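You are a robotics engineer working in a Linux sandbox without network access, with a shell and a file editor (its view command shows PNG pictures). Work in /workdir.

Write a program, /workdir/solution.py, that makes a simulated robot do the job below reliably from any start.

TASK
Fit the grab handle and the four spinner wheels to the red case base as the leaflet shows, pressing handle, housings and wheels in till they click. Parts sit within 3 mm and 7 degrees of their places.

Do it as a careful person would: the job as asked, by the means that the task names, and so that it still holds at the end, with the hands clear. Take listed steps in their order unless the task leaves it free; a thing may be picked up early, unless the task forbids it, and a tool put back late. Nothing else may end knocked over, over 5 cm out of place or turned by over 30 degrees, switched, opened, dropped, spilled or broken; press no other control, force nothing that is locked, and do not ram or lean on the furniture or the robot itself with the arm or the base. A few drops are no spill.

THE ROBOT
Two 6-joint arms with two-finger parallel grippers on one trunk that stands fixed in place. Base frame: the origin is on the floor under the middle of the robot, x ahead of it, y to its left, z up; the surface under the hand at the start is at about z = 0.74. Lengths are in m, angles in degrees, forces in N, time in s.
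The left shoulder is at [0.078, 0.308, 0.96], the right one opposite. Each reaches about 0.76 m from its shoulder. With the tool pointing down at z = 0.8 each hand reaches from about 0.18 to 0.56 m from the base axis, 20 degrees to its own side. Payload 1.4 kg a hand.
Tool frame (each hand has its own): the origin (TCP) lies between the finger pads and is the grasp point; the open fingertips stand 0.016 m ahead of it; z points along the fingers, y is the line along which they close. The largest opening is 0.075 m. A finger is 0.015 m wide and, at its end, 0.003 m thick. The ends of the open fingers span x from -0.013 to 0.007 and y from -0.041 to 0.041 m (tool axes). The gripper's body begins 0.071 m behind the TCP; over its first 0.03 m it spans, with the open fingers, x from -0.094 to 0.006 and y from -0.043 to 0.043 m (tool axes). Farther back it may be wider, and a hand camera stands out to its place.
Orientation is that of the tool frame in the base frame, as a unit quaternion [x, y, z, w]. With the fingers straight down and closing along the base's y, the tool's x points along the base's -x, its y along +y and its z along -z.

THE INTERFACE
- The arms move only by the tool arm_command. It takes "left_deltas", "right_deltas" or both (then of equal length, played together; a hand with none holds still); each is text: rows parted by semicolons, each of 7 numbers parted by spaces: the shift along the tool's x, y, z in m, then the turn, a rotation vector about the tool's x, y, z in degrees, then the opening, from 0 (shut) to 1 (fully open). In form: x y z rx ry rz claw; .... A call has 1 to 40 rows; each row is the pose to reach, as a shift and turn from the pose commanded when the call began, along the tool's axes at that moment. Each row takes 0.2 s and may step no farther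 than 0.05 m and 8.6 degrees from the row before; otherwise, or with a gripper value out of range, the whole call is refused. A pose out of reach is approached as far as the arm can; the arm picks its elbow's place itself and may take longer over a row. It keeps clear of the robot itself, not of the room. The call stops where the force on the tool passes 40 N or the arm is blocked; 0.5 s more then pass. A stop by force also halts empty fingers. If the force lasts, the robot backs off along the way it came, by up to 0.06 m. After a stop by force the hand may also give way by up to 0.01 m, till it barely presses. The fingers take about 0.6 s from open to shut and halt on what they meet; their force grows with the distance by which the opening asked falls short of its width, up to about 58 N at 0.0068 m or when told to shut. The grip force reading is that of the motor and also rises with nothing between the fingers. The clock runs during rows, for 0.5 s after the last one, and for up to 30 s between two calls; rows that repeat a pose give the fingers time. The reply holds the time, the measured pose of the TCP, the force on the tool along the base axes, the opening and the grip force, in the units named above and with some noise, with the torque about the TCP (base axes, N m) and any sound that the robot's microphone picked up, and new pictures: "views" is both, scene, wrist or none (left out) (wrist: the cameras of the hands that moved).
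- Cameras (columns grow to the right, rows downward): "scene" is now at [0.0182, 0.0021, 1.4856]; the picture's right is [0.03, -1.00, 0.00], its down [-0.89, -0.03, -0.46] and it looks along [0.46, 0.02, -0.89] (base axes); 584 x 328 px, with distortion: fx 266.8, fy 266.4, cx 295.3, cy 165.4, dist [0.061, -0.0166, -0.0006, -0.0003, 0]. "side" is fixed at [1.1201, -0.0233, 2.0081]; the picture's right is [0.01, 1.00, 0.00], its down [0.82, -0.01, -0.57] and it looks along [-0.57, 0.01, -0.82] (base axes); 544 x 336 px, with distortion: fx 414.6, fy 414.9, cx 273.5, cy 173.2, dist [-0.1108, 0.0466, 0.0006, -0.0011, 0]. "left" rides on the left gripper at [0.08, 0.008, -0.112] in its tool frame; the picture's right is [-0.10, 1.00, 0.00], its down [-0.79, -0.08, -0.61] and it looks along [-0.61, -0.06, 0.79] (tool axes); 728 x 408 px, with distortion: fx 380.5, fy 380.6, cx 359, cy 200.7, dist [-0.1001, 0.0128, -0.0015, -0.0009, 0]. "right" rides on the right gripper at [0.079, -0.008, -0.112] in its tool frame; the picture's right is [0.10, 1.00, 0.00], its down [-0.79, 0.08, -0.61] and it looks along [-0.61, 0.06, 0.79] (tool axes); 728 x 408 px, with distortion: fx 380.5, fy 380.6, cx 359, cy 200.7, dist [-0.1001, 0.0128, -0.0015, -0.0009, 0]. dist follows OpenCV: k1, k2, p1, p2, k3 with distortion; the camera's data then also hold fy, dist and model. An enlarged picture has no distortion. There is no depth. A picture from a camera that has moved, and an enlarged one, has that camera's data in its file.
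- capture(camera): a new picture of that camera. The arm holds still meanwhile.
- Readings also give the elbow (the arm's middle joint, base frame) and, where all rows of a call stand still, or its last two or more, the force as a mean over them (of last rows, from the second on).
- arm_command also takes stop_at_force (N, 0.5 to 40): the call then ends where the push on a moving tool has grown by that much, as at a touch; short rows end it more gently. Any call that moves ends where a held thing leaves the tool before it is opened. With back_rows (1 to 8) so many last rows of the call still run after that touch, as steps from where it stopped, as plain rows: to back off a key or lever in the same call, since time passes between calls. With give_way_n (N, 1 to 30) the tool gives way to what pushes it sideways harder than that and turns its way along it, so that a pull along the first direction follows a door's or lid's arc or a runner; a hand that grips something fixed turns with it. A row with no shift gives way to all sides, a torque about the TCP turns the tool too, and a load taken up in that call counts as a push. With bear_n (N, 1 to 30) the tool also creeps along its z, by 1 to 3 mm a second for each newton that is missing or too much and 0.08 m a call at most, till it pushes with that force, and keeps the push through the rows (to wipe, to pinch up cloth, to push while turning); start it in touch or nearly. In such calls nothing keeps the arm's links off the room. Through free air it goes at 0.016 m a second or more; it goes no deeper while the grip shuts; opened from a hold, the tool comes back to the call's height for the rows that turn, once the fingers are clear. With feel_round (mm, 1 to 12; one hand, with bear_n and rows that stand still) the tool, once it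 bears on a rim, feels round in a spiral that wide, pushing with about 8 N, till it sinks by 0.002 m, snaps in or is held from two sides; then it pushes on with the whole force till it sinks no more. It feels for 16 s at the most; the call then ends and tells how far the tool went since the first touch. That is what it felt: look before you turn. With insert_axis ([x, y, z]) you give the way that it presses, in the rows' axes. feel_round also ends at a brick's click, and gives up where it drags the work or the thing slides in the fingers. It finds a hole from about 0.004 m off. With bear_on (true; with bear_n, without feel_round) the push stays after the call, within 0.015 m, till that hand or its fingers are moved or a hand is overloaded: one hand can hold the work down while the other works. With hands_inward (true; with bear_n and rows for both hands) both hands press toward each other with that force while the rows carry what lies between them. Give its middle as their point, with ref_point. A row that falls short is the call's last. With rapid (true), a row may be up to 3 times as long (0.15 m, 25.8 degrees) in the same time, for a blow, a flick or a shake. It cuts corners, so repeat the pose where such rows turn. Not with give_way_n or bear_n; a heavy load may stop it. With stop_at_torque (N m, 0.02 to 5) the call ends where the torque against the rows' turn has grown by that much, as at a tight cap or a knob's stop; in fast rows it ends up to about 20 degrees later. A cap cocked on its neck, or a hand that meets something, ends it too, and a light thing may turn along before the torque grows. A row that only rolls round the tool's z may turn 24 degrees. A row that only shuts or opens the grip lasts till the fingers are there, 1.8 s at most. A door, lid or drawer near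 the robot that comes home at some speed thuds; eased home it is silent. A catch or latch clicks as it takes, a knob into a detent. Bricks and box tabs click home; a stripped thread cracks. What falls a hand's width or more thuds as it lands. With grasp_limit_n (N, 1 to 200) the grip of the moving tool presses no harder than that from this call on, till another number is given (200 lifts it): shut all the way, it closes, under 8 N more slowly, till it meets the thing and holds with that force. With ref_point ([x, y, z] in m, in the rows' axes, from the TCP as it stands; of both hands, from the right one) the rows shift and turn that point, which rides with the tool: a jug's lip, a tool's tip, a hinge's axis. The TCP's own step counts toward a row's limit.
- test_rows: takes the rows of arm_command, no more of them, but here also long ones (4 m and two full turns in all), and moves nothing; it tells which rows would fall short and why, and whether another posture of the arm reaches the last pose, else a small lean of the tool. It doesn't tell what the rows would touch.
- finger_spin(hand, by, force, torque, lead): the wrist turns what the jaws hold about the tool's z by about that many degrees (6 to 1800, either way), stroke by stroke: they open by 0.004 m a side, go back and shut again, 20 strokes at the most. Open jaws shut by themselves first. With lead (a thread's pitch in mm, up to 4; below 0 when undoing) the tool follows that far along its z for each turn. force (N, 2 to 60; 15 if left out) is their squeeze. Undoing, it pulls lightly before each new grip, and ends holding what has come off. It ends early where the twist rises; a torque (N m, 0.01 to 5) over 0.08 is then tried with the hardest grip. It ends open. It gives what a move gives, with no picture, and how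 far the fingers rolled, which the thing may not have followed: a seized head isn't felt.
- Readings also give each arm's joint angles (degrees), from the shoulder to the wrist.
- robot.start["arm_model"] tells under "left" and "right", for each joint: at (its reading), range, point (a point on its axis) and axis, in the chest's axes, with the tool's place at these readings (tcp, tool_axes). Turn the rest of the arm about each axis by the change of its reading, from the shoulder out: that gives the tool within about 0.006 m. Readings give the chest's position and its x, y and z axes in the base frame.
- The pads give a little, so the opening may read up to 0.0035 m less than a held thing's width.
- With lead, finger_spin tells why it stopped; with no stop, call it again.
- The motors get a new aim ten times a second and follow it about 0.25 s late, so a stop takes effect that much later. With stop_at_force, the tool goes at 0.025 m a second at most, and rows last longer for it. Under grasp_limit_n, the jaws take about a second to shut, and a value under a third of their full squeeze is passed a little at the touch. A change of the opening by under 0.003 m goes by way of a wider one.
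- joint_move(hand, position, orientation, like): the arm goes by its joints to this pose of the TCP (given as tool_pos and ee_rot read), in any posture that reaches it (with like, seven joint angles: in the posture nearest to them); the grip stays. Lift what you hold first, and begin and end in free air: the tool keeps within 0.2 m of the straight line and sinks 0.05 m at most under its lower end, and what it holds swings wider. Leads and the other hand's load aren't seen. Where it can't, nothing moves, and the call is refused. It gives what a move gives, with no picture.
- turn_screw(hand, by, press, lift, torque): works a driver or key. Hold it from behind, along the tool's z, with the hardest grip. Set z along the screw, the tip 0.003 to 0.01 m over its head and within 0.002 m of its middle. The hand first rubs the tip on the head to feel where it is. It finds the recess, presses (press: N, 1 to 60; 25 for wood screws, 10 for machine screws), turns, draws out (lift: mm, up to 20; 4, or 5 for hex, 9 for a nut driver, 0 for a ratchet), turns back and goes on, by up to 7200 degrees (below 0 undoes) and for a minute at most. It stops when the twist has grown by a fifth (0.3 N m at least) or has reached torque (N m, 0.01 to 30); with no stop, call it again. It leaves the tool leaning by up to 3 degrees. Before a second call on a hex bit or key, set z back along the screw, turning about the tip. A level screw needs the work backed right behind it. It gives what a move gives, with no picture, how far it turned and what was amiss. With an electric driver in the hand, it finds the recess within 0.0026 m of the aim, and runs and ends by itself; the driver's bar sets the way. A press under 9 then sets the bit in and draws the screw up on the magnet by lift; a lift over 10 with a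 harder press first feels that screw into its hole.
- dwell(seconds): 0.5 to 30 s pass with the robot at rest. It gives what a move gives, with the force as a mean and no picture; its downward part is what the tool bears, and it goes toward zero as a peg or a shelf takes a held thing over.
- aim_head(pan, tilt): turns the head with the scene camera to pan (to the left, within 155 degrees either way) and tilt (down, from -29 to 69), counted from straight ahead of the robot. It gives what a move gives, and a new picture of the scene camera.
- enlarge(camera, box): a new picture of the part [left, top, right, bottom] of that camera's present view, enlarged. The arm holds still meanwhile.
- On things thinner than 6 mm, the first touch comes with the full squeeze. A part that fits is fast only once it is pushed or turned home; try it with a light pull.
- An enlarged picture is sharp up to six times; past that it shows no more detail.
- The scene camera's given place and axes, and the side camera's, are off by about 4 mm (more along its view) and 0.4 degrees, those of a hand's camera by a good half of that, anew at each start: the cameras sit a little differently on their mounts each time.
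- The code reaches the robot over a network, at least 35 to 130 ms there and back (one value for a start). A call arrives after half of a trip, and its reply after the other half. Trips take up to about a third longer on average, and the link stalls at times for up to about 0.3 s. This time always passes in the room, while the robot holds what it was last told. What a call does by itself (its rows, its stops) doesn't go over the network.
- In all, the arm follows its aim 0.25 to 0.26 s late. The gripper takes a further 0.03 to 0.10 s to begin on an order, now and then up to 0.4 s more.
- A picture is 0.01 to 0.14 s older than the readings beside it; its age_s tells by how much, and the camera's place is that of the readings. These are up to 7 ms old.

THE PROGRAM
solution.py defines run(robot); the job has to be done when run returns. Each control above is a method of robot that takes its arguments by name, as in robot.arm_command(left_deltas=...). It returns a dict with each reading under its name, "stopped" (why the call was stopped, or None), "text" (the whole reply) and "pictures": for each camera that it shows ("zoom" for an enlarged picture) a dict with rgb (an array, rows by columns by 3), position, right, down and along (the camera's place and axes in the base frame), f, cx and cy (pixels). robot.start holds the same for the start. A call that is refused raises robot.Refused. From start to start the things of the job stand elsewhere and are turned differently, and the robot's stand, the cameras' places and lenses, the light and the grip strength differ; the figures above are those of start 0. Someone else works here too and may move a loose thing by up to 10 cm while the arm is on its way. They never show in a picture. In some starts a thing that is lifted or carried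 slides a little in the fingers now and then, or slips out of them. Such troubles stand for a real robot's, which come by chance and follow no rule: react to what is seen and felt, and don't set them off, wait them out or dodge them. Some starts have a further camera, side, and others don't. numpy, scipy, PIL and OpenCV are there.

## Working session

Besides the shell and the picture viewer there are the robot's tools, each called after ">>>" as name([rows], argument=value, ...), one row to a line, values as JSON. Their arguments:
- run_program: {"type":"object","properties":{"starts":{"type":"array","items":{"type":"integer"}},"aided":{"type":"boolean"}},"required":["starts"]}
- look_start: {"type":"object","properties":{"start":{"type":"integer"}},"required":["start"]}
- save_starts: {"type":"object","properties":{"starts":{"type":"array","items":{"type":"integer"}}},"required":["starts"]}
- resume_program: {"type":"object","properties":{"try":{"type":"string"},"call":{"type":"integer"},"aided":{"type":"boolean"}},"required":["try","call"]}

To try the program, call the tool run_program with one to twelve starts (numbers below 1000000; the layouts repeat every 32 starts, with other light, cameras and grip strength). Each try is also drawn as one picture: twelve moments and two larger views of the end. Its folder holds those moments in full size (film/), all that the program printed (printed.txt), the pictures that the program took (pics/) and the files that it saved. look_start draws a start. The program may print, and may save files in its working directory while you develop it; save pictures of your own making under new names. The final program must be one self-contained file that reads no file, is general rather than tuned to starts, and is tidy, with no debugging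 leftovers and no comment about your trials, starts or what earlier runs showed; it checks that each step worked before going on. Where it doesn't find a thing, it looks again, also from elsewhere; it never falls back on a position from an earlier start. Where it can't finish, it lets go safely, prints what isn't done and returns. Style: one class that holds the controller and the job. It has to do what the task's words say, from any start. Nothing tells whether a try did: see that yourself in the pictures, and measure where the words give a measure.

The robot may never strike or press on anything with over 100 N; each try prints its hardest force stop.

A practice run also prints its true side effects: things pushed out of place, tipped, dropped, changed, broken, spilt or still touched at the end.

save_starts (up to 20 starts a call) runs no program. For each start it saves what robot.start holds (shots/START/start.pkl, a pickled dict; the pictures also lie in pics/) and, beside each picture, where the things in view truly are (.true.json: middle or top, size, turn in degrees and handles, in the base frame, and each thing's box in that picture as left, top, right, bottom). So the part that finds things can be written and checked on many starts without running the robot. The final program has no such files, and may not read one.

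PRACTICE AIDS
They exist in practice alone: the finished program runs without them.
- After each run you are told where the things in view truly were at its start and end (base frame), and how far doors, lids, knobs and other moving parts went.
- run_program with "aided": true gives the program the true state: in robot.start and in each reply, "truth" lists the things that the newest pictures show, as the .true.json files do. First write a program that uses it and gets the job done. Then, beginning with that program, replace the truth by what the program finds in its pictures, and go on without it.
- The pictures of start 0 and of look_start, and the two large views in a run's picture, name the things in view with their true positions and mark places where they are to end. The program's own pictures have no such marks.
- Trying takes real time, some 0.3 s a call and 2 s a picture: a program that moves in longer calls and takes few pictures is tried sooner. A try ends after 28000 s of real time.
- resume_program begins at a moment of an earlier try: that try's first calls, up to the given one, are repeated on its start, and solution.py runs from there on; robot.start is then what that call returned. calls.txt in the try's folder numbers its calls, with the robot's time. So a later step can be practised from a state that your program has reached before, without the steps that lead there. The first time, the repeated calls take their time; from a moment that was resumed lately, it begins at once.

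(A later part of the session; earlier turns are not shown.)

View /workdir/runs/032_start80/film.png

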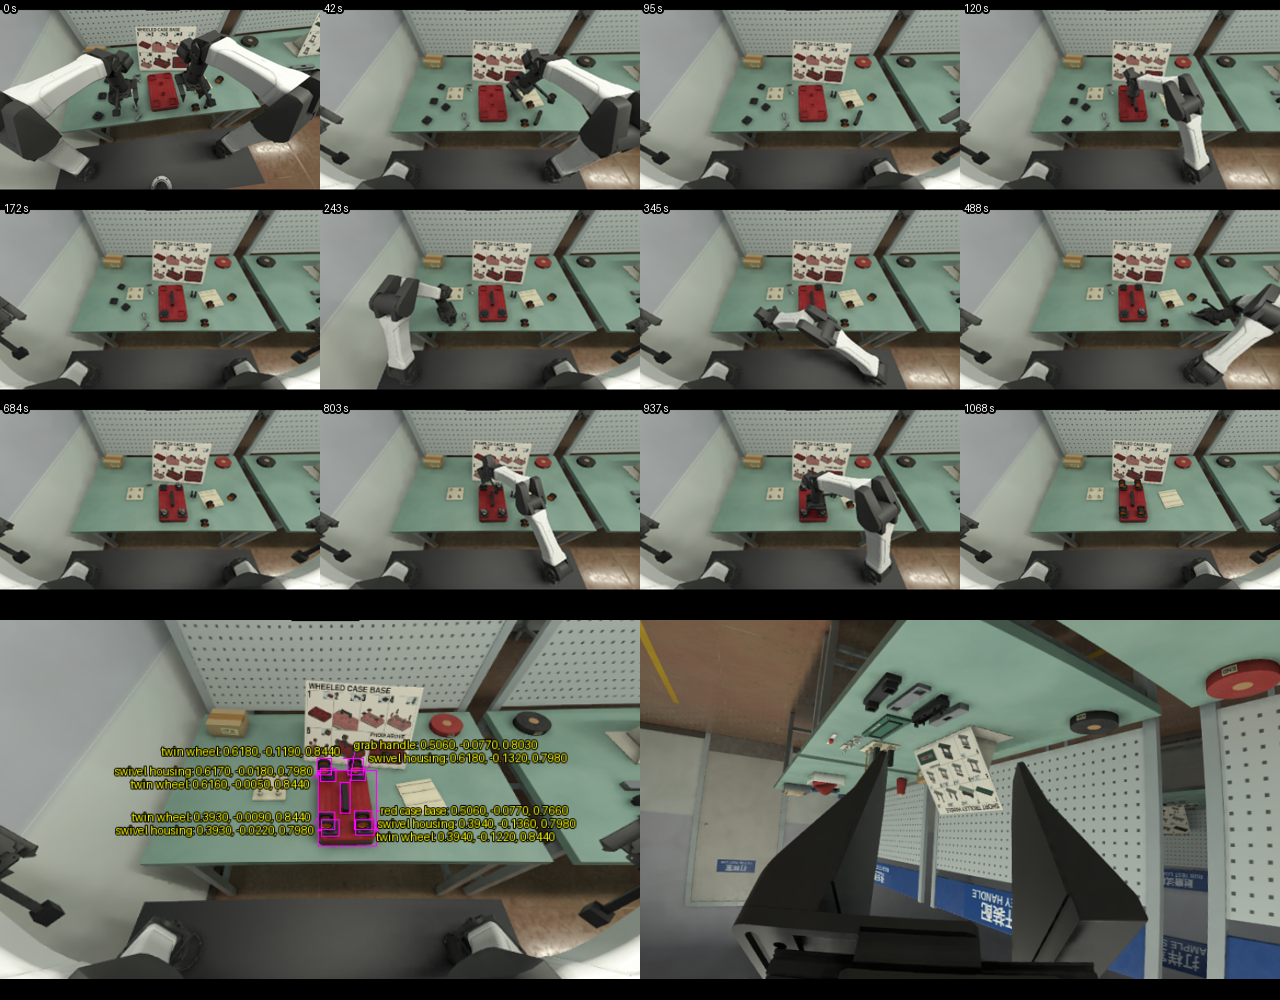

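```bash
cd /workdir && cat src/a_geometry.py src/b_shapes.py src/c_things.py
```

```text
"""Fits the grab handle and the four spinner wheels to the red case base.

The head camera surveys the table, a planner picks hand, grip and, where one grip won't do, a place to set the
part down between, and the hand's camera guides each grip and each fit. A filter learns the arms' errors on the way.

Poses are 4 x 4 matrices in m; a twist is a shift and a rotation vector in a pose's own axes.
Shapes are drawn up in mm. The base's x runs along its long side, its label faces -y.
"""
from contextlib import suppress
from functools import partial
from itertools import product
from types import SimpleNamespace as Record

import cv2
import numpy as np
from numpy.linalg import inv, norm
from scipy.ndimage import gaussian_filter1d
from scipy.spatial.transform import Rotation

MM, DEG = 0.001, np.pi / 180
TABLE_Z = 0.74
X_AXIS, Y_AXIS, Z_AXIS = np.eye(3)


# ---------------------------------------------------------------- poses

def about(axis, angle):
    c, s, i, j = np.cos(angle), np.sin(angle), (axis + 1) % 3, (axis + 2) % 3
    R = np.zeros(np.shape(angle) + (3, 3))
    R[..., axis, axis], R[..., i, i], R[..., j, j], R[..., j, i], R[..., i, j] = 1, c, c, s, -s
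    return R


rx, ry, rz = (partial(about, axis) for axis in range(3))


def turn(vector):
    return cv2.Rodrigues(np.array(vector, float))[0]


def rotvec(R):
    return Rotation.from_matrix(R).as_rotvec()


def aligning(a, b):
    """The least turn that takes direction a to direction b."""
    return Rotation.align_vectors([b], [a])[0].as_matrix()


def pose(R=np.eye(3), p=(0, 0, 0)):
    T = np.zeros(np.broadcast_shapes(np.shape(R)[:-2], np.shape(p)[:-1]) + (4, 4))
    T[..., :3, :3], T[..., :3, 3], T[..., 3, 3] = R, p, 1
    return T


def apply(T, points):
    return points @ T[..., :3, :3].swapaxes(-1, -2) + (T[:3, 3] if T.ndim == 2 else T[:, None, :3, 3])


def nudge(T, twist):
    return T @ pose(turn(twist[3:]), twist[:3])


def twist_to(A, B):
    D = inv(A) @ B
    return np.concatenate([D[..., :3, 3], rotvec(D[..., :3, :3])], axis=-1)


def shifted(T, shift):
    return pose(p=shift) @ T


def raised(T, height):
    return shifted(T, (0, 0, height))


def backed(T, distance):
    return T @ pose(p=(0, 0, -distance))


def turned_about(T, point, yaw):
    """A pose turned about the upright through a point."""
    return pose(rz(yaw), point) @ pose(p=-point) @ T


def yaw_between(A, B):
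    return rotvec(B[:3, :3] @ A[:3, :3].T)[2]


def unit(v):
    return v / np.maximum(norm(v, axis=-1, keepdims=True), 1e-12)


def ramp(x, zero, one):
    return np.clip((x - zero) / (one - zero), 0, 1)


def spread(shift, angle, frame=np.eye(4)):
    """Covariance of a twist whose parts scatter so much in the axes of a frame."""
    R = frame[:3, :3]
    carry = np.block([[R, np.cross(frame[:3, 3], R.T).T], [np.zeros((3, 3)), R]])
    return carry @ np.diag(np.r_[np.ones(3) * shift, np.ones(3) * angle] ** 2) @ carry.T


def level_spread(T, shift, height, tilt, yaw):
    """Covariance of the twist of a thing at T that scatters so much along and off the table."""
    return spread((shift, shift, height), (tilt, tilt, yaw), pose(T[:3, :3].T))


# ---------------------------------------------------------------- the arms

SIDE = {'left': 1.0, 'right': -1.0}
UPPER_ARM, FOREARM, FOREARM_BEND = 0.264, float(np.hypot(0.245, 0.06)), float(np.arctan2(0.06, 0.245))
JOINT_RANGE = np.radians([[-148, 148], [-88, 118], [14, 175], [-88, 88], [-88, 88], [-118, 118]])
STRETCHED = 26 * DEG
FLANGE = pose([[0, 0, 1], [0, 1, 0], [-1, 0, 0]], (0.1663, 0, -0.044))


def arm_chain(hand, q):
    """The tool's pose, and the places and axes of the six joints."""
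    R1 = rz(q[..., 0])
    R2 = R1 @ ry(q[..., 1])
    R3 = R2 @ ry(q[..., 2] - np.pi / 2)
    R4 = R3 @ ry(q[..., 3])
    R6 = R4 @ rz(q[..., 4]) @ rx(q[..., 5])
    links = np.broadcast_arrays((0.06, 0.3 * SIDE[hand], 0.96), 0.02 * R1[..., 0], UPPER_ARM * R2[..., 2],
                                R3 @ (0.245, 0, 0.06), 0.074 * R4[..., 0], 0)
    places = np.cumsum(links, axis=0)
    axes = np.array([R1[..., 2], R1[..., 1], R1[..., 1], R1[..., 1], R4[..., 2], R6[..., 0]])
    return pose(R6, places[5]) @ FLANGE, places, axes


def tool_pose(hand, q):
    return arm_chain(hand, q)[0]


def jacobian(hand, q, point):
    """Shift of a point of the tool, and the tool's turn, for each joint (robot's axes)."""
    T, places, axes = arm_chain(hand, q)
    return np.c_[np.cross(axes, apply(T, point) - places), axes].T


def joints_for(hand, T):
    """Joint angles that give a tool pose, their ranges aside; where it is too far, the arm stretches toward it."""
    wrist = T @ inv(FLANGE)
    x, y, z = np.moveaxis(wrist[..., :3, 3] - (0.06, 0.3 * SIDE[hand], 0.96), -1, 0)
    swing = np.arctan2(y, x)
    M = rz(-swing) @ wrist[..., :3, :3]
    pitch = np.arctan2(-M[..., 2, 0], M[..., 0, 0])
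    out, up = np.hypot(x, y) - 0.02 - 0.074 * np.cos(pitch), z + 0.074 * np.sin(pitch)
    fold = (out ** 2 + up ** 2 - UPPER_ARM ** 2 - FOREARM ** 2) / (2 * UPPER_ARM * FOREARM)
    bend = np.arccos(np.clip(fold, -1, np.cos(STRETCHED - FOREARM_BEND)))
    shoulder = np.arctan2(out, up) - np.arctan2(FOREARM * np.sin(bend), UPPER_ARM + FOREARM * np.cos(bend))
    elbow = bend + FOREARM_BEND
    return np.stack([swing, shoulder, elbow, pitch - shoulder - elbow + np.pi / 2,
                     np.arcsin(np.clip(M[..., 1, 0], -1, 1)), np.arctan2(-M[..., 1, 2], M[..., 1, 1])], axis=-1)


def joint_room(q):
    """How far the joint nearest to the end of its range is from it; below 0 for angles the arm can't take."""
    return np.minimum(q - JOINT_RANGE[:, 0], JOINT_RANGE[:, 1] - q).min(axis=-1)


def straight_line(A, B, pace):
    twist = twist_to(A, B)
    count = int(max(norm(twist[:3]) / pace, norm(twist[3:]) / (6 * DEG))) + 1
    return np.array([nudge(A, twist * k / count) for k in range(1, count + 1)])


def joint_line(hand, start, end, pace):
    """Joint angles from start to end, in steps that shift the tool by pace at most and turn it by 7 degrees."""
    poses = tool_pose(hand, np.linspace(start, end, 13))
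    steps = norm(twist_to(poses[:-1], poses[1:]).reshape(-1, 2, 3), axis=2) / (pace, 7 * DEG)
    return np.linspace(start, end, int(12 * steps.max()) + 2)[1:]


def paced(hand, start, aims, pace=0.046):
    return np.vstack([joint_line(hand, a, b, pace) for a, b in zip([start, *aims], aims)])
# ---------------------------------------------------------------- shapes

DARK, STEEL, RED, ORANGE, CREAM, GREEN, ANY = range(7)
ALONG_X = np.array([[0, 0, 1.0], [1, 0, 0], [0, 1, 0]])
CORNERS = np.array([[1, 1], [-1, 1], [-1, -1], [1, -1]])


def oblong(z, width, depth, radius=0.0, x=0.0, y=0.0, steps=4):
    angle = np.arange(4)[:, None] * np.pi / 2 + (np.linspace(0, np.pi / 2, steps + 1) if radius else np.zeros(1))
    corner = CORNERS * [width / 2 - radius, depth / 2 - radius] + [x, y]
    flat = (corner[:, None] + radius * np.dstack([np.cos(angle), np.sin(angle)])).reshape(-1, 2)
    return np.c_[flat, np.full(len(flat), z)]


def circle(z, diameter, x=0.0, y=0.0, steps=32):
    angle = np.arange(steps) * 2 * np.pi / steps
    return np.c_[x + diameter / 2 * np.cos(angle), y + diameter / 2 * np.sin(angle), np.full(steps, z)]


def loft(rings, colours, rooted=False, axes=np.eye(3)):
    """The skin over a row of rings; a rooted one grows out of another skin.

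    An edge is a row of: start, end, the normals and colours to its left and right, whether it is a root.
    """
    P = np.array(rings) @ axes.T * MM
    Q = np.roll(P, -1, axis=1)
    k, n = P.shape[:2]
    side = unit(np.cross(Q[1:] - P[:-1], P[1:] - Q[:-1]))
    caps = unit(np.cross(P, Q).sum(axis=1))
    normal = np.concatenate([np.tile(caps[0] * (1 if rooted else -1), (1, n, 1)), side, np.tile(caps[-1], (1, n, 1))])
    colour = np.broadcast_to(np.array(colours)[..., None], (k + 1, n))
    faces = [np.stack([P[:-1], Q[:-1], Q[1:]], axis=2), np.stack([P[:-1], Q[1:], P[1:]], axis=2),
             np.stack([np.tile(P[-1, 0], (n - 2, 1)), P[-1, 1:-1], P[-1, 2:]], axis=1)]
    if not rooted:
        faces.append(np.stack([np.tile(P[0, 0], (n - 2, 1)), P[0, 2:], P[0, 1:-1]], axis=1))
    root = np.zeros((k, n, 1))
    root[0] = rooted
    around = np.dstack([P, Q, normal[1:], normal[:-1], colour[1:], colour[:-1], root])
    upward = np.dstack([P[:-1], P[1:], np.roll(side, 1, axis=1), side, colour[1:-1], colour[1:-1], root[1:]])
    return Record(faces=np.vstack([f.reshape(-1, 3, 3) for f in faces]), hulls=[P.reshape(-1, 3)],
                  edges=np.vstack([around.reshape(-1, 15), upward.reshape(-1, 15)]))


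def solid(*shapes):
    return Record(faces=np.vstack([s.faces for s in shapes]), edges=np.vstack([s.edges for s in shapes]),
                  hulls=[hull for s in shapes for hull in s.hulls])


def moved(shape, T):
    e, R = shape.edges, T[:3, :3]
    edges = np.c_[apply(T, e[:, :3]), apply(T, e[:, 3:6]), e[:, 6:9] @ R.T, e[:, 9:12] @ R.T, e[:, 12:]]
    return Record(faces=apply(T, shape.faces), edges=edges, hulls=[apply(T, hull) for hull in shape.hulls])


def surface(shape, spacing=1.2 * MM):
    """Points strewn over a shape's faces."""
    F, chance = shape.faces, np.random.default_rng(0)
    area = norm(np.cross(F[:, 1] - F[:, 0], F[:, 2] - F[:, 0]), axis=1) / 2
    face = chance.choice(len(F), int(area.sum() / spacing ** 2), p=area / area.sum())
    return np.einsum('ij,ijk->ik', chance.dirichlet(np.ones(3), len(face)), F[face])


def base_shape():
    def socket(x, y, width, depth, wall, radius):
        rim = [oblong(z, width + 2 * wall, depth + 2 * wall, radius, x, y) for z in (44, 53)]
        well = [oblong(z, width + flare, depth + flare, 0.3, x, y) for z, flare in ((53, 3), (51.5, 0), (44.05, 0))]
        return loft(rim + well, RED, True)
    body = [oblong(z, 300 - 2 * inset, 190 - 2 * inset, 22 - inset, steps=6)
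            for z, inset in ((5.7, 0), (38, 0), (44, 5))]
    return solid(loft([oblong(z, 302, 192, 23, steps=6) for z in (0, 5.7)], DARK), loft(body, RED, True),
                 *[socket(x, y, 36.6, 36.6, 6.1, 5.3) for x, y in CORNERS * (112, 57)],
                 *[socket(x, 0, 14.6, 18.6, 4.1, 3.4) for x in (-45, 45)],
                 *[loft([oblong(z, 156, 7, 0, 0, y) for z in (44, 44.6)], RED, True)
                   for y in (-65.5, -44.5, 44.5, 65.5)])


def handle_shape():
    bar = [oblong(z, 116 - 2 * inset, 22 - 2 * inset, 8 - inset)
           for z, inset in ((15.7, 2.5), (18, 0), (24.7, 0), (27.7, 2.7))]
    return solid(loft(bar, DARK),
                 *[loft([oblong(z, 13.8, 17.8, 1, x, steps=2) for z in (-9, 0)], DARK) for x in (-45, 45)],
                 *[loft([oblong(z, 17.8, 22, 2.7, x, steps=2) for z in (0, 17)], DARK) for x in (-45, 45)])


def housing_shape():
    dome = [circle(z, d) for z, d in ((7.8, 42.1), (18.9, 28.6), (18.9, 13.6), (17.4, 10.7), (7.85, 10.7))]
    return solid(loft([oblong(z, 35.8, 35.8, 2) for z in (-9, 0)], DARK),
                 loft([oblong(z, 54, 54, 9) for z in (0, 7.8)], DARK), loft(dome, DARK, True),
                 *[loft([circle(z, 4.6, x, y, 12) for z in (7.8, 8.5)], ANY, True) for x, y in CORNERS * 20.1])


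def fork_shape():
    profile = np.array([(-13.4, 5), (13.1, 5), (23.9, 22.7), (23.9, 28.6), (0.75, 28.6), (-13.4, 10)])
    prongs = [[oblong(28.6, 13, 6.3, 0, 0, y), oblong(36.1, 13, 6.3, 0, 0, y), oblong(39.6, 9.5, 2.05, 0, 0, y + lean)]
              for y, lean in ((5.65, -0.3), (20.15, 0.3))]
    return solid(loft([circle(z, d, steps=20) for z, d in ((-18.5, 7.4), (-17.2, 10), (0, 10))], STEEL),
                 loft([circle(z, 29.2) for z in (0, 5)], STEEL),
                 loft([np.c_[profile, np.full(6, x)] for x in (-6.5, 6.5)], STEEL, axes=ALONG_X),
                 *[loft(rings, STEEL, True) for rings in prongs])


def wheel_shape():
    disc = [circle(x, d) for x, d in ((7.2, 34.8), (7.2, 46.7), (8.5, 50), (18, 50), (19.3, 46.7), (19.3, 34.6),
                                      (19.3, 30.2), (17.3, 29.2))]
    colours = [ORANGE] + [DARK] * 5 + [ORANGE] * 3
    return solid(loft(disc, colours, axes=ALONG_X), loft(disc, colours, axes=rz(np.pi) @ ALONG_X),
                 loft([circle(x, 7, steps=12) for x in (-7.2, 7.2)], ANY, axes=ALONG_X))


def fork_stand_shape():
    peg = ((6, 21.5), (24.5, 21.5), (24.5, 10.6), (6.05, 10.6))
    return solid(loft([oblong(z, 124, 124, 2, steps=2) for z in (0, 6)], [ANY, ANY, CREAM]),
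                 *[loft([circle(z, d, x, y, 16) for z, d in peg], ANY, True) for x, y in CORNERS * 34])


def wheel_stand_shape():
    return solid(loft([oblong(z, 144, 152, 2, steps=2) for z in (0, 6)], [ANY, ANY, CREAM]),
                 *[loft([oblong(z, 132, 4, 0, 0, y) for z in (6, 10)], ANY, True) for y in (-61, -27, 27, 61)])


def leaflet_shape():
    return loft([oblong(z, 2, 420, 0, z * np.tan(30 * DEG)) for z in (0, 257)], ANY)


FINGER = ((-66, -62, 12, 25), (-51, -48, 12.2, 17.8), (-13.5, -26.6, 8.5, 6.5), (6.6, -12.9, 6.9, 4.3),
          (16, -3.7, 6.6, 2.9))


def finger_shape(opening, pad=0.0):
    """Both fingers in the tool's axes; a section of FINGER is z, the back's and the front's x, the thickness."""
    return solid(*[loft([oblong(z + pad * (z > 10), front - back + 2 * pad, thick + 2 * pad, 0, (front + back) / 2,
                                side * (opening / MM + thick) / 2) for z, back, front, thick in FINGER], DARK, True)
                   for side in (1, -1)])
# ---------------------------------------------------------------- the kinds of things

FULL_OPENING = 0.075
LEAST_PLAY = 3 * MM
WIDEST_GRIP = FULL_OPENING - 2 * LEAST_PLAY
PADS = pose(p=(0, 0, 0.009))
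AROUND = np.radians(np.arange(0, 360, 15))


def thing(name, shape, colours, downs=((0, 0, -1),), yaws=AROUND, top=0):
    """downs are the ways in which it can rest, the likeliest first; top is the height at which parts can lie on it.

    Its rest poses are centred over the origin.
    """
    corners = np.vstack(shape.hulls)
    middle = (corners.min(axis=0) + corners.max(axis=0)) / 2
    rests = []
    for down in downs:
        R = aligning(down, -Z_AXIS)
        rests.append(pose(rz(yaws)) @ pose(R, (*-(R @ middle)[:2], -(corners @ R[2]).min())))
    return Record(name=name, shape=shape, colours=list(colours), count=1, middle=middle, rests=np.array(rests),
                  top=top * MM, points=surface(shape), extent=np.ptp(corners, axis=0),
                  size=2 * norm(corners - middle, axis=1).max())


def fingers_fit(points, width):
    """Whether the fingers can shut on this width and touch nothing else of a part (points in the tool's axes)."""
    x, y, z = points.T / MM
    depths, *sections = np.transpose(FINGER)
    back, front, thick = (np.interp(z, depths, section) for section in sections)
    proud = np.abs(y) - width / 2 / MM
    within = (z < depths[-1] + 1.5) & (x > back - 1.5) & (x < front + 1.5) & (proud < thick + LEAST_PLAY / MM)
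    return z.min() > -54 and not np.any(within & (proud > 0.8))


def grips_of(kind, holds):
    """Tool poses in a part's axes. Those that its symmetries turn into one another share a sort.

    A hold is: the middle between the touched faces, their normal, their distance, how far ahead of the TCP that
    middle may lie, and the risk of holding there.
    """
    def key(T):
        return tuple(np.rint(T[:3].ravel() * 1e3 + 0.123).astype(int))
    grips, points = {}, kind.points[::2]
    for middle, normal, width, depths, risk in holds:
        frame = pose(aligning(Y_AXIS, normal), np.multiply(middle, MM))
        for angle, flip, depth in product(AROUND, (0, np.pi), depths):
            grip = backed(frame @ pose(ry(angle) @ rz(flip)), depth * MM)
            if key(grip) not in grips and fingers_fit(apply(inv(grip), points), width * MM):
                extra = 0.3 * depths.index(depth)
                grips.update({key(T): (T, width * MM, risk + extra, len(grips)) for T in kind.symmetries @ grip})
    poses, widths, risks, sorts = map(np.array, zip(*grips.values()))
    return Record(poses=poses, widths=widths, risks=risks, sorts=np.unique(sorts, return_inverse=True)[1])


def part(kind, symmetries, holds, seats, mouths, tip, catch, clicks=True):
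    """mouths are the heights over its seat at which it enters something, tip is the point that enters, and catch is
    by how much that may miss for the chamfers to lead it in.
    """
    kind.symmetries, kind.seats = pose(np.array(symmetries)), pose(p=np.multiply(seats, MM))
    kind.mouths, kind.tip, kind.catch, kind.clicks = np.multiply(mouths, MM), np.multiply(tip, MM), catch * MM, clicks
    kind.count, kind.grips = len(seats), grips_of(kind, holds)
    return kind


SOCKETS = np.c_[CORNERS * (112, 57), np.full(4, 53)]
AXLE = np.array([0, 12.9, 32])

BASE = thing('case base', base_shape(), [RED], yaws=AROUND / 2, top=44)
LEAFLET = thing('leaflet', leaflet_shape(), [CREAM, STEEL, DARK, RED, ORANGE], yaws=np.radians(np.arange(-50, 51, 5)))
STANDS = [thing('fork stand', fork_stand_shape(), [CREAM], yaws=AROUND[::2] / 4, top=6),
          thing('wheel stand', wheel_stand_shape(), [CREAM], yaws=AROUND / 2, top=6)]
HANDLE = part(thing('grab handle', handle_shape(), [DARK], [(0, 0, -1), (0, 0.24, -0.97), (0, 1, 0), (0, 0, 1)]),
              rz(AROUND[::12]),
              [((0, 0, 21.5), Y_AXIS, 22, (4, 9), 0), ((22, 0, 21.5), Y_AXIS, 22, (4,), 1.5),
               ((45, 0, 19), Y_AXIS, 22, (4,), 3), ((45, 0, 6), X_AXIS, 17.8, (9,), 4),
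               ((0, 0, 21.7), Z_AXIS, 12, (10,), 4)],
              [(0, 0, 53)], [9], (0, 0, -9), 1.9)
HOUSING = part(thing('swivel housing', housing_shape(), [DARK], [(0, 0, -1), (0, 0, 1), (0, 1, 0)]),
               rz(AROUND[::6]),
               [((0, 0, 4), Y_AXIS, 54, (8, 11), 0), *[((x, 0, 4), Y_AXIS, 54, (9,), 2) for x in (12, -12)]],
               SOCKETS, [9], (0, 0, -9), 1.9)
FORK = part(thing('wheel fork', fork_shape(), [STEEL],
                  [(0, 0.925, -0.379), (0.968, 0, 0.252), (-0.968, 0, 0.252),
                   (0.955, 0.291, 0.049), (-0.955, 0.291, 0.049), (0, -0.857, 0.515)]),
            [np.eye(3)],
            [((0, 7, 19), X_AXIS, 13, (7, 10), 0), ((0, 12, 27), X_AXIS, 13, (8,), 1),
             *[((0, 11.6, z), Y_AXIS, 24.6, (10, 12), 1) for z in (32.5, 34.5)],
             *[((0, 0, 2.5), R[0], 29.2, (9, 11.5), 3) for R in rz(AROUND[:12])],
             *[((0, 0, -12), R[0], 10, (10, 12), 2) for R in rz(AROUND[:12])]],
            SOCKETS + (0, 0, 18.9), [18.5], (0, 0, -18.5), 3, clicks=False)
WHEEL = part(thing('twin wheel', wheel_shape(), [DARK, ORANGE], [(0, 0, -1), (1, 0, 0)]),
             [rx(angle) @ rz(flip) for angle in AROUND for flip in (0, np.pi)],
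             [((0, 0, 0), X_AXIS, 38.6, (0, 9), 0), ((13.25, 0, 18), X_AXIS, 12.1, (8,), 5),
              ((13.25, 0, 0), Y_AXIS, 50, (6,), 3)],
             SOCKETS + (0, 0, 18.9) + AXLE, [30, 9.6], (0, 0, 0), 2.7)
PARTS = [HANDLE, HOUSING, FORK, WHEEL]
SWIVELLING = [FORK, WHEEL]

# The five places on the base where parts are stacked, and what goes on each from the bottom up.
STACK_PLACES = np.vstack([HOUSING.seats, HANDLE.seats])[:, :3, 3]
STACK_KINDS = [[HOUSING, FORK, WHEEL]] * 4 + [[HANDLE]]


def stack_of(T):
    """The stack nearest to a pose in the base's axes."""
    return norm(STACK_PLACES[:, :2] - T[:2, 3], axis=1).argmin()


def swivelled(seat, yaw):
    return turned_about(seat, STACK_PLACES[stack_of(seat)], yaw)


def covers(item, point):
    """Whether a point lies over a thing that stands upright."""
    return np.all(np.abs(apply(inv(item.pose), point) - item.kind.middle)[:2] < item.kind.extent[:2] / 2)


def near(T, kind, other):
    return norm(apply(T, kind.middle) - other[:3, 3]) < kind.size / 2 + 0.07
```

```bash
cd /workdir && cat src/d_edges.py src/e_finding.py
```

```text
# ---------------------------------------------------------------- fitting shapes to edges

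def make_view(picture):
    rgb = np.asarray(picture['rgb'])
    K = np.array([[picture['f'], 0, picture['cx']], [0, picture.get('fy', picture['f']), picture['cy']], [0, 0, 1.0]])
    if 'dist' in picture:
        rgb = cv2.undistort(rgb, K, np.asarray(picture['dist'], float))
    U, _, V = np.linalg.svd(np.array([picture['right'], picture['down'], picture['along']]).T)
    r, g, b = cv2.split(cv2.GaussianBlur(rgb.astype(np.float32), (0, 0), 0.6))
    tone = cv2.merge([0.35 * r + 0.5 * g + 0.15 * b, 0.7 * (r - g), 0.5 * (b - g)])
    return Record(rgb=rgb, K=K, size=np.array(rgb.shape[1::-1]), pose=pose(U @ V, picture['position']), tone=tone,
                  colours=None, screens=[])


def project(view, points):
    return points[..., :2] / np.maximum(points[..., 2:], 0.01) * view.K[[0, 1], [0, 1]] + view.K[:2, 2]


def sight(view, pixels):
    flat = (np.asarray(pixels, float) - view.K[:2, 2]) / view.K[[0, 1], [0, 1]]
    return np.concatenate([flat, np.ones(flat.shape[:-1] + (1,))], axis=-1)


def hidden(points, faces):
    """Which points lie behind a face, all in a camera's axes."""
    normal = unit(np.cross(faces[:, 1] - faces[:, 0], faces[:, 2] - faces[:, 0]))
    offset = np.sum(normal * faces[:, 0], axis=1)
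    front = offset < -1e-6
    faces, points = faces[front], points.astype(np.float32)
    behind = points @ normal[front].T.astype(np.float32) < (offset[front] - 0.2 * MM).astype(np.float32)
    for i in range(3):
        behind &= points @ np.cross(faces[:, i], faces[:, i - 1]).T.astype(np.float32) >= 0
    return behind.any(axis=1)


def edge_samples(view, shape, T, screens=(), spacing=5.0, most=1200):
    """Spots on the edges that show with the shape at T (camera's axes) behind the screens' faces."""
    e = shape.edges
    A, B = apply(T, e[:, :3]), apply(T, e[:, 3:6])
    back = -unit(A + B)
    left, right = (np.sum(e[:, k:k + 3] * (back @ T[:3, :3]), axis=1) > 0 for k in (6, 9))
    sharp = (np.sum(e[:, 6:9] * e[:, 9:12], axis=1) < 0.9) | (e[:, 12] != e[:, 13])
    outline = (left != right) & (e[:, 14] == 0)
    use = np.flatnonzero((outline | left & right & sharp) & (np.maximum(A[:, 2], B[:, 2]) > 0.03))
    depth = np.maximum(np.minimum(A[use, 2], B[use, 2]), 0.08)
    length = norm(np.cross(B[use] - A[use], back[use]), axis=1) * view.K[0, 0] / depth
    at = np.arange(spacing / 2, length.sum() - 1e-6, spacing)
    ends = np.cumsum(length)
    k = np.searchsorted(ends, at)
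    edge, share = use[k], 1 - (ends[k] - at) / length[k]
    P = A[edge] + share[:, None] * (B - A)[edge]
    pixels = project(view, P)
    keep = np.flatnonzero((P[:, 2] > 0.03) & np.all((pixels > 3) & (pixels < view.size - 4), axis=1))
    keep = keep[np.linspace(0, len(keep) - 1, min(len(keep), most)).astype(int)]
    keep = keep[~hidden(P[keep], np.vstack([apply(T, shape.faces), *screens]))]
    colours = np.c_[np.where(left, e[:, 12], ANY), np.where(right, e[:, 13], ANY)].astype(int)
    return Record(edge=edge[keep], share=share[keep], colours=colours[edge[keep]])


def edge_lines(view, shape, T, samples):
    """Where the samples show, the normals there (toward the edge's right), and their shift for a twist."""
    A, B = shape.edges[samples.edge, :3], shape.edges[samples.edge, 3:6]
    X = A + samples.share[:, None] * (B - A)
    P = apply(T, X)
    pixels = project(view, P)
    along = unit(project(view, P + 0.1 * MM * unit(B - A) @ T[:3, :3].T) - pixels)
    normal = np.c_[-along[:, 1], along[:, 0]]
    slope = np.c_[normal, -np.sum(normal * P[:, :2], axis=1) / P[:, 2]] * view.K[0, 0] / P[:, 2:] @ T[:3, :3]
    return pixels, normal, np.c_[slope, np.cross(X, slope)]


def edge_evidence(view, pixels, normal, colours, reach):
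    """For each sample and each step along its normal: how clearly a fitting edge shows, and just where."""
    steps = np.arange(-reach - 3, reach + 4, dtype=np.float32)
    tangent = np.c_[-normal[:, 1], normal[:, 0]]
    grid = (pixels[:, None] + steps[None, :, None] * normal[:, None]).astype(np.float32)
    strips = [cv2.remap(view.tone, grid + np.float32(t * tangent[:, None]), None, cv2.INTER_LINEAR,
                        borderMode=cv2.BORDER_REPLICATE) for t in (-2, 0, 2)]
    tone = sum(strips) / 3
    level = 25 + (tone[:, :-6, 0] + tone[:, 6:, 0]) / 2
    rise = norm(tone[:, 2:] - tone[:, :-2], axis=2)
    skew = norm(strips[2] - strips[0], axis=2)[:, 3:-3] / 2
    a, b, c = rise[:, 1:-3], rise[:, 2:-2], rise[:, 3:-1]
    clear = np.maximum((b - 0.8 * skew - 0.5 * np.minimum(rise[:, :-4], rise[:, 4:])) / level - 0.008, 0)
    strength = ((b > a) & (b >= c)) * clear / (clear + 0.04)
    if view.colours is not None:
        spot = np.clip(np.rint(grid).astype(int), 0, view.size - 1)
        for side, span in enumerate((spot[:, :-6], spot[:, 6:])):
            strength *= 0.25 + 0.75 * view.colours[span[..., 1], span[..., 0], colours[:, side, None]]
    place = steps[3:-3] + np.clip(0.5 * (a - c) / np.minimum(a - 2 * b + c, -1e-6), -0.5, 0.5)
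    return strength.astype(np.float32), place.astype(np.float32)


def settle_on_edges(J, strength, place, twists, mean, prior, blurs):
    """Draws each trial twist onto the edges; gives the best one, its information and its support."""
    n, width = strength.shape
    reach, rows = width // 2, np.arange(n)
    JJ = (J[:, :, None] * J[:, None, :]).reshape(n, 36)
    for blur in blurs:
        mass = gaussian_filter1d(strength, blur, axis=1, mode='constant')
        aim = gaussian_filter1d(strength * place, blur, axis=1, mode='constant') / np.maximum(mass, 1e-9)
        trust = mass / (mass + 0.1 / blur)
        for _ in range(4):
            at = np.clip(np.rint(twists @ J.T).astype(int) + reach, 0, width - 1)
            weight = trust[rows, at] * (min(1.0, 60 / n) / (0.5 * blur) ** 2)
            H = (weight @ JJ).reshape(-1, 6, 6)
            twists = np.linalg.solve(H + prior, ((weight * aim[rows, at]) @ J + prior @ mean)[..., None])[..., 0]
        at = np.clip(np.rint(twists @ J.T).astype(int) + reach, 0, width - 1)
        miss = (twists @ J.T - aim[rows, at]) / blur
        support = (trust[rows, at] * np.exp(-0.5 * np.minimum(miss ** 2, 9))).mean(axis=1)
        score = 150 * support - 0.5 * np.sum((twists - mean) @ prior * (twists - mean), axis=1)
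        order = np.argsort(-score)[:max(8, len(twists) // 2)]
        twists, H, support = twists[order], H[order], support[order]
    return twists[0], H[0], support[0]


def fit_shape(view, shape, guess, cover, screens=(), passes=3):
    """The shape's pose in the camera's axes, from a guess and that guess's covariance."""
    chance = np.random.default_rng(0)
    prior, root = inv(cover), np.linalg.cholesky(cover)
    T = guess
    for k in range(passes):
        samples = edge_samples(view, shape, T, screens)
        if len(samples.edge) < 12:
            return Record(pose=guess, information=np.zeros((6, 6)), support=0.0)
        pixels, normal, J = edge_lines(view, shape, T, samples)
        scatter = max(np.sqrt(np.mean(np.sum((J @ root) ** 2, axis=1))), 1e-3)
        wide = min(scatter, 30.0 if k == 0 else 4.0 if k < passes - 1 else 1.5)
        twists = chance.normal(size=(int(12 + 12 * wide), 6)) @ root.T * (wide / scatter)
        twists[0] = 0
        blurs = [b for b in (7.0, 4.0, 2.2) if b < 0.8 * wide] + [1.3, 0.9]
        strength, place = edge_evidence(view, pixels, normal, samples.colours, int(3 * wide + 5))
        twist, H, support = settle_on_edges(J, strength, place, twists, twist_to(T, guess), prior, blurs)
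        T = nudge(T, twist)
    return Record(pose=T, information=H, support=support)
# ---------------------------------------------------------------- finding things in a picture

SURVEY_FOCUS = 850.0
SURE = 0.36
MOUNTING_PLATE = loft([oblong(z, 300, 850, 0, 5) for z in (820, 880)], DARK)
PLATE_CORNER = MOUNTING_PLATE.hulls[0].max(axis=0)


def tiles_of(picture, field):
    """Boxes to enlarge that cover a field of view (left, top, right, bottom, over the focal length)."""
    size, centre = np.array(np.shape(picture['rgb'])[1::-1]), np.array([picture['cx'], picture['cy']])
    span = size * picture['f'] / SURVEY_FOCUS
    low = np.maximum(centre + picture['f'] * field[:2], 0)
    high = np.minimum(centre + picture['f'] * field[2:], size) - span
    return [np.rint([u, v, u + span[0], v + span[1]]).astype(int).tolist()
            for u, v in product(np.linspace(low[0], high[0], 3), (low[1], high[1]))]


def joined(tiles, field):
    """One picture of a field of view from pictures of its parts."""
    f = SURVEY_FOCUS
    centre, size = -f * field[:2], np.int32(f * (field[2:] - field[:2]))
    total, weight = np.zeros((size[1], size[0], 3), np.float32), np.zeros((size[1], size[0]), np.float32)
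    for tile in tiles:
        rgb, k = np.float32(tile['rgb']), f / tile['f']
        M = np.c_[k * np.eye(2), centre - k * np.array([tile['cx'], tile['cy']])]
        fade = cv2.distanceTransform(np.pad(np.ones(np.subtract(rgb.shape[:2], 2), np.uint8), 1), cv2.DIST_L1, 3)
        rgb, fade = cv2.warpAffine(rgb, M, size), cv2.warpAffine(fade, M, size)
        both = (fade > 1) & (weight > 1)
        gain = np.median(total[both, 1] / weight[both] / (rgb[both, 1] + 1e-3)) if both.any() else 1.0
        total += gain * rgb * fade[..., None]
        weight += fade
    rgb = np.uint8(np.clip(total / np.maximum(weight, 1e-3)[..., None] + 0.5, 0, 255))
    return {**tiles[0], 'rgb': rgb, 'f': f, 'fy': f, 'cx': centre[0], 'cy': centre[1]}


def colour_shares(rgb):
    """How well each pixel matches each colour, judged against the green of the table around it."""
    r, g, b = cv2.split(np.log(cv2.GaussianBlur(rgb.astype(np.float32), (0, 0), 0.7) + 8))
    redness, blueness = r - g, b - g
    lit = g > np.percentile(g[::4, ::4], 90) - 0.6
    table = lit & (redness < np.percentile(redness[lit][::7], 8) + 0.05)
    redness -= np.median(redness[table][::7])
    blueness -= np.median(blueness[table][::7])
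    usual = np.median(g[table][::7])
    near = cv2.GaussianBlur(cv2.resize(np.float32(np.dstack([table * (g - usual), table])), None, fx=0.1, fy=0.1,
                                       interpolation=cv2.INTER_AREA), (0, 0), 4)
    light = g - usual - cv2.resize(near[..., 0] / (near[..., 1] + 0.02), g.shape[::-1])
    warm, yellow = ramp(redness, 0.35, 0.55), ramp(blueness, -0.05, -0.25)
    dark = ramp(light, -0.55, -0.8) * (1 - warm)
    grey = ramp(redness, 0.04, 0.085) * (1 - warm - dark)
    cream = grey * ramp(blueness, 0.03, -0.02)
    steel = grey - cream + 0.7 * dark * ramp(light, -1.4, -1.1) * ramp(redness, 0.04, 0.1)
    return cv2.merge([dark, steel, warm * (1 - yellow), warm * yellow, cream, 1 - warm - dark - grey, np.ones_like(g)])


def opened(mask, size):
    disc = cv2.getStructuringElement(cv2.MORPH_ELLIPSE, (size, size))
    return cv2.morphologyEx(np.uint8(mask), cv2.MORPH_OPEN, disc) > 0


def widened(mask, size):
    return cv2.dilate(np.uint8(mask), np.ones((size, size), np.uint8)) > 0


def pixels_of(view, points):
    return project(view, apply(inv(view.pose), points))


def ground(view, pixels, z):
    """Where the sight through pixels meets a level."""
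    ray = sight(view, pixels) @ view.pose[:3, :3].T
    return view.pose[:3, 3] + ray * (z - view.pose[2, 3]) / np.minimum(ray[..., 2:], -0.05)


def filled(outlines, size, corner=(0, 0)):
    """A mask of the convex hulls of some sets of pixels."""
    mask = np.zeros(size[::-1], np.uint8)
    for pixels in outlines:
        hull = cv2.convexHull(np.int32(np.rint(np.clip(pixels - corner, -9e3, 9e3) * 16)))
        cv2.fillConvexPoly(mask, hull, 1, shift=4)
    return mask > 0


def silhouette(view, shape, T=np.eye(4)):
    return filled([project(view, apply(inv(view.pose) @ T, hull)) for hull in shape.hulls], view.size)


def blobs(mask, least):
    """The pixels of each patch of at least that area, the largest first."""
    _, labels, stats, _ = cv2.connectedComponentsWithStats(np.uint8(mask))
    for k in np.argsort(-stats[1:, 4]) + 1:
        x, y, w, h, area = stats[k]
        if area >= least:
            yield np.argwhere(labels[y:y + h, x:x + w] == k)[:, ::-1] + (x, y)


def prepare_search(view, foreground):
    """Adds what a search needs to a view: its colours, the table's extent, and what hides things from it.

    In view.taken are the pixels that can't be a thing yet to be found, in view.veiled those that may hide one.
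    """
    view.colours = colour_shares(view.rgb)
    view.shown = view.colours[..., GREEN] > 0.5
    patches = [p for p in blobs(opened(view.shown, 7), 3000) if abs(ground(view, p.mean(axis=0), TABLE_Z)[1]) < 0.65]
    view.table = filled([np.vstack(patches)[::3]] if patches else [], view.size)
    view.taken = widened(foreground | silhouette(view, MOUNTING_PLATE), 9)
    view.veiled, view.blocks = view.taken.copy(), []
    view.screens = [*view.screens, apply(inv(view.pose), MOUNTING_PLATE.faces)]


def account_for(view, kind, T):
    """Marks a thing as known in a view."""
    mask = widened(silhouette(view, kind.shape, T), 5)
    if kind in STANDS:
        view.taken |= mask & (view.colours[..., CREAM] > 0.5)
    else:
        view.taken |= mask & (view.colours[..., RED] > 0.5) if kind is BASE else mask
        view.veiled |= mask
    if kind is BASE or kind is LEAFLET:
        view.screens = [*view.screens, apply(inv(view.pose) @ T, kind.shape.faces)]
    view.shown |= mask
    view.blocks += [T] * (kind is BASE)


def own_colour(colours, kind):
    return np.minimum(colours[..., kind.colours].sum(axis=-1), 1)


def likely_poses(view, kind, merit, blob, level):
    """The rest poses on a level whose silhouettes gather the most merit about a patch, with their scores.

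    The best for each way of resting come first; the spare ones are only worth trying if none of the others is sure.
    """
    height = level + apply(kind.rests[0, 0], kind.middle)[2]
    spot = ground(view, blob.mean(axis=0), height)
    rests = shifted(kind.rests.reshape(-1, 4, 4), (*spot[:2], level))
    outlines = [project(view, apply(inv(view.pose) @ rests, hull)) for hull in kind.shape.hulls]
    corners = np.hstack(outlines).reshape(-1, 2)
    low, high = np.int32(corners.min(axis=0) - 4), np.int32(corners.max(axis=0) + 5)
    play = np.int32(np.ptp(blob, axis=0) / 2 + (high - low) / 6)
    k = 1 / np.ceil((high - low).max() / 110)
    shrink = partial(cv2.resize, dsize=None, fx=k, fy=k, interpolation=cv2.INTER_AREA)
    area, found = shrink(cv2.warpAffine(merit, np.c_[np.eye(2), play - low] * 1.0, high - low + 2 * play)), []
    for i, T in enumerate(rests):
        inside = filled([outline[i] for outline in outlines], high - low, low)
        stamp = shrink(np.float32(1.5 * inside - 0.5 * widened(inside, 7)))
        _, score, _, place = cv2.minMaxLoc(cv2.matchTemplate(area, stamp, cv2.TM_CCORR))
        shift = ground(view, blob.mean(axis=0) + np.divide(place, k) - play, height) - spot
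        found.append(Record(kind=kind, score=score / k ** 2, pose=shifted(T, shift)))
    share = max(2, 2.5 * min(len(blob) / inside.sum(), 2.0) ** 2)
    scores = np.reshape([guess.score for guess in found], kind.rests.shape[:2])
    ranks = np.argsort(np.argsort(-scores)).ravel()
    order = [i for i in np.lexsort((-scores.ravel(), ranks > 0)) if ranks[i] < share + 4]
    count = int(len(kind.rests) * (share + 1)) - 1
    return [Record(**vars(found[i]), spare=place >= count) for place, i in enumerate(order[:count + 10])]


def resting_spread(kind, T):
    if kind in PARTS:
        return level_spread(T, 3 * MM, 3 * MM, 5 * DEG, 6 * DEG)
    return level_spread(T, 9 * MM, 2 * MM, 0.5 * DEG, 4 * DEG)


def examine(view, kind, T):
    """Fits a thing near a pose. Its quality, from 0 to 1, tells how well edges and colour bear it out."""
    found = fit_shape(view, kind.shape, inv(view.pose) @ T, resting_spread(kind, T), view.screens)
    T = view.pose @ found.pose
    inside = silhouette(view, kind.shape, T)
    own, veiled = own_colour(view.colours[inside], kind) * ~view.taken[inside], view.veiled[inside]
    match = own.sum() / max(np.where(veiled, own, 1).sum(), 0.4 * len(own), 1)
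    match *= kind is LEAFLET or view.table[inside].sum() > 0.7 * len(own)
    for base in view.blocks * (kind in PARTS):
        sunk = np.all(np.abs(apply(inv(base) @ T, kind.points[::20])) < (0.146, 0.091, 0.036), axis=1)
        match *= sunk.mean() < 0.2
    return Record(kind=kind, pose=T, quality=found.support * ramp(match, 0.2, 0.72),
                  in_sight=np.mean(~veiled) if len(own) else 0.0)


def quality_of(fit):
    return fit.quality


def tumbled(view, fit):
    """Seeks a better fit for a part that may lean on something, by tipping it this way and that.

    With so many tries, only a sure fit counts.
    """
    chance, middle, best = np.random.default_rng(0), pose(p=fit.kind.middle), fit
    for angle in np.tile([25, 25, 70], 50) * DEG:
        if best.quality < 1.2 * SURE:
            T = best.pose @ middle @ pose(turn(angle * chance.normal(size=3))) @ inv(middle)
            best = max(best, examine(view, fit.kind, T), key=quality_of)
    return best if best.quality > SURE else fit


def set_down(view, kind, T, level):
    """The pose that looks the same from a view and touches the level."""
    ray = apply(T, kind.middle) - view.pose[:3, 3]
    return shifted(T, ray * (level - apply(T, np.vstack(kind.shape.hulls))[:, 2].min()) / ray[2])


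def search(view, wanted, level_at, least=0.25):
    """Finds things on the table in a view; wanted holds one entry for each, all of much the same colour."""
    wanted, found, region = list(wanted), [], view.table.copy()
    scale = view.K[0, 0] / norm(ground(view, view.size / 2, TABLE_Z) - view.pose[:3, 3])
    while wanted:
        kinds = {kind.name: kind for kind in wanted}.values()
        own = np.max([own_colour(view.colours, kind) for kind in kinds], axis=0) * ~view.taken
        merit, fits = np.float32(own - (1 - own) * np.where(view.veiled, 0.1, 1)), []
        for blob in blobs(opened((own > 0.75) & region, 5), 0.03 * (min(kind.size for kind in kinds) * scale) ** 2):
            level = level_at(view, blob.mean(axis=0))
            guesses = sorted((guess for kind in kinds for guess in likely_poses(view, kind, merit, blob, level)),
                             key=lambda guess: (guess.spare, -guess.score))
            best, bar = Record(quality=0), 0.75 * max(guess.score for guess in guesses)
            for guess in guesses:
                if guess.score >= bar and not (guess.spare and best.quality > SURE):
                    best = max(best, examine(view, guess.kind, guess.pose), key=quality_of)
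            if 0.7 * least < best.quality < SURE and best.kind in PARTS:
                best = tumbled(view, best)
            if best.quality > least:
                best.pose = set_down(view, best.kind, best.pose, level)
                fits.append(best)
            else:
                region[blob[:, 1], blob[:, 0]] = False
        count = len(found)
        for fit in sorted(fits, key=quality_of, reverse=True):
            if fit.kind in wanted and view.taken[silhouette(view, fit.kind.shape, fit.pose)].mean() < 0.65:
                wanted.remove(fit.kind)
                found.append(fit)
                account_for(view, fit.kind, fit.pose)
        if len(found) == count:
            break
    return found


def label_vote(view, base):
    """Above 0 where a view shows the label on the base's -y wall or none on its +y wall; below 0 for the reverse."""
    vote, (x, z) = 0.0, np.array(list(product(range(-110, 111, 4), (17, 20.5, 24)))).T
    for side in (1, -1):
        spots = apply(base, np.c_[x, np.full(len(x), -95 * side), z] * MM)
        facing = unit(view.pose[:3, 3] - spots.mean(axis=0)) @ base[:3, 1] * -side
        pixels = np.rint(pixels_of(view, spots)).astype(int)
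        shown = np.all((pixels >= 0) & (pixels < view.size), axis=1)
        shown &= ~hidden(apply(inv(view.pose), spots), view.screens[0])
        label, wall = (view.rgb[pixels[use, 1], pixels[use, 0], 1]
                       for use in (shown & (np.abs(x) < 50), shown & (np.abs(x) > 62)))
        if facing > 0.15 and min(len(label), len(wall)) > 20:
            contrast = np.percentile(label, 70) / max(np.percentile(wall, 70), 1)
            vote += side * facing * np.mean(shown) * (2 * ramp(contrast, 1.1, 1.6) - 1)
    return vote
```

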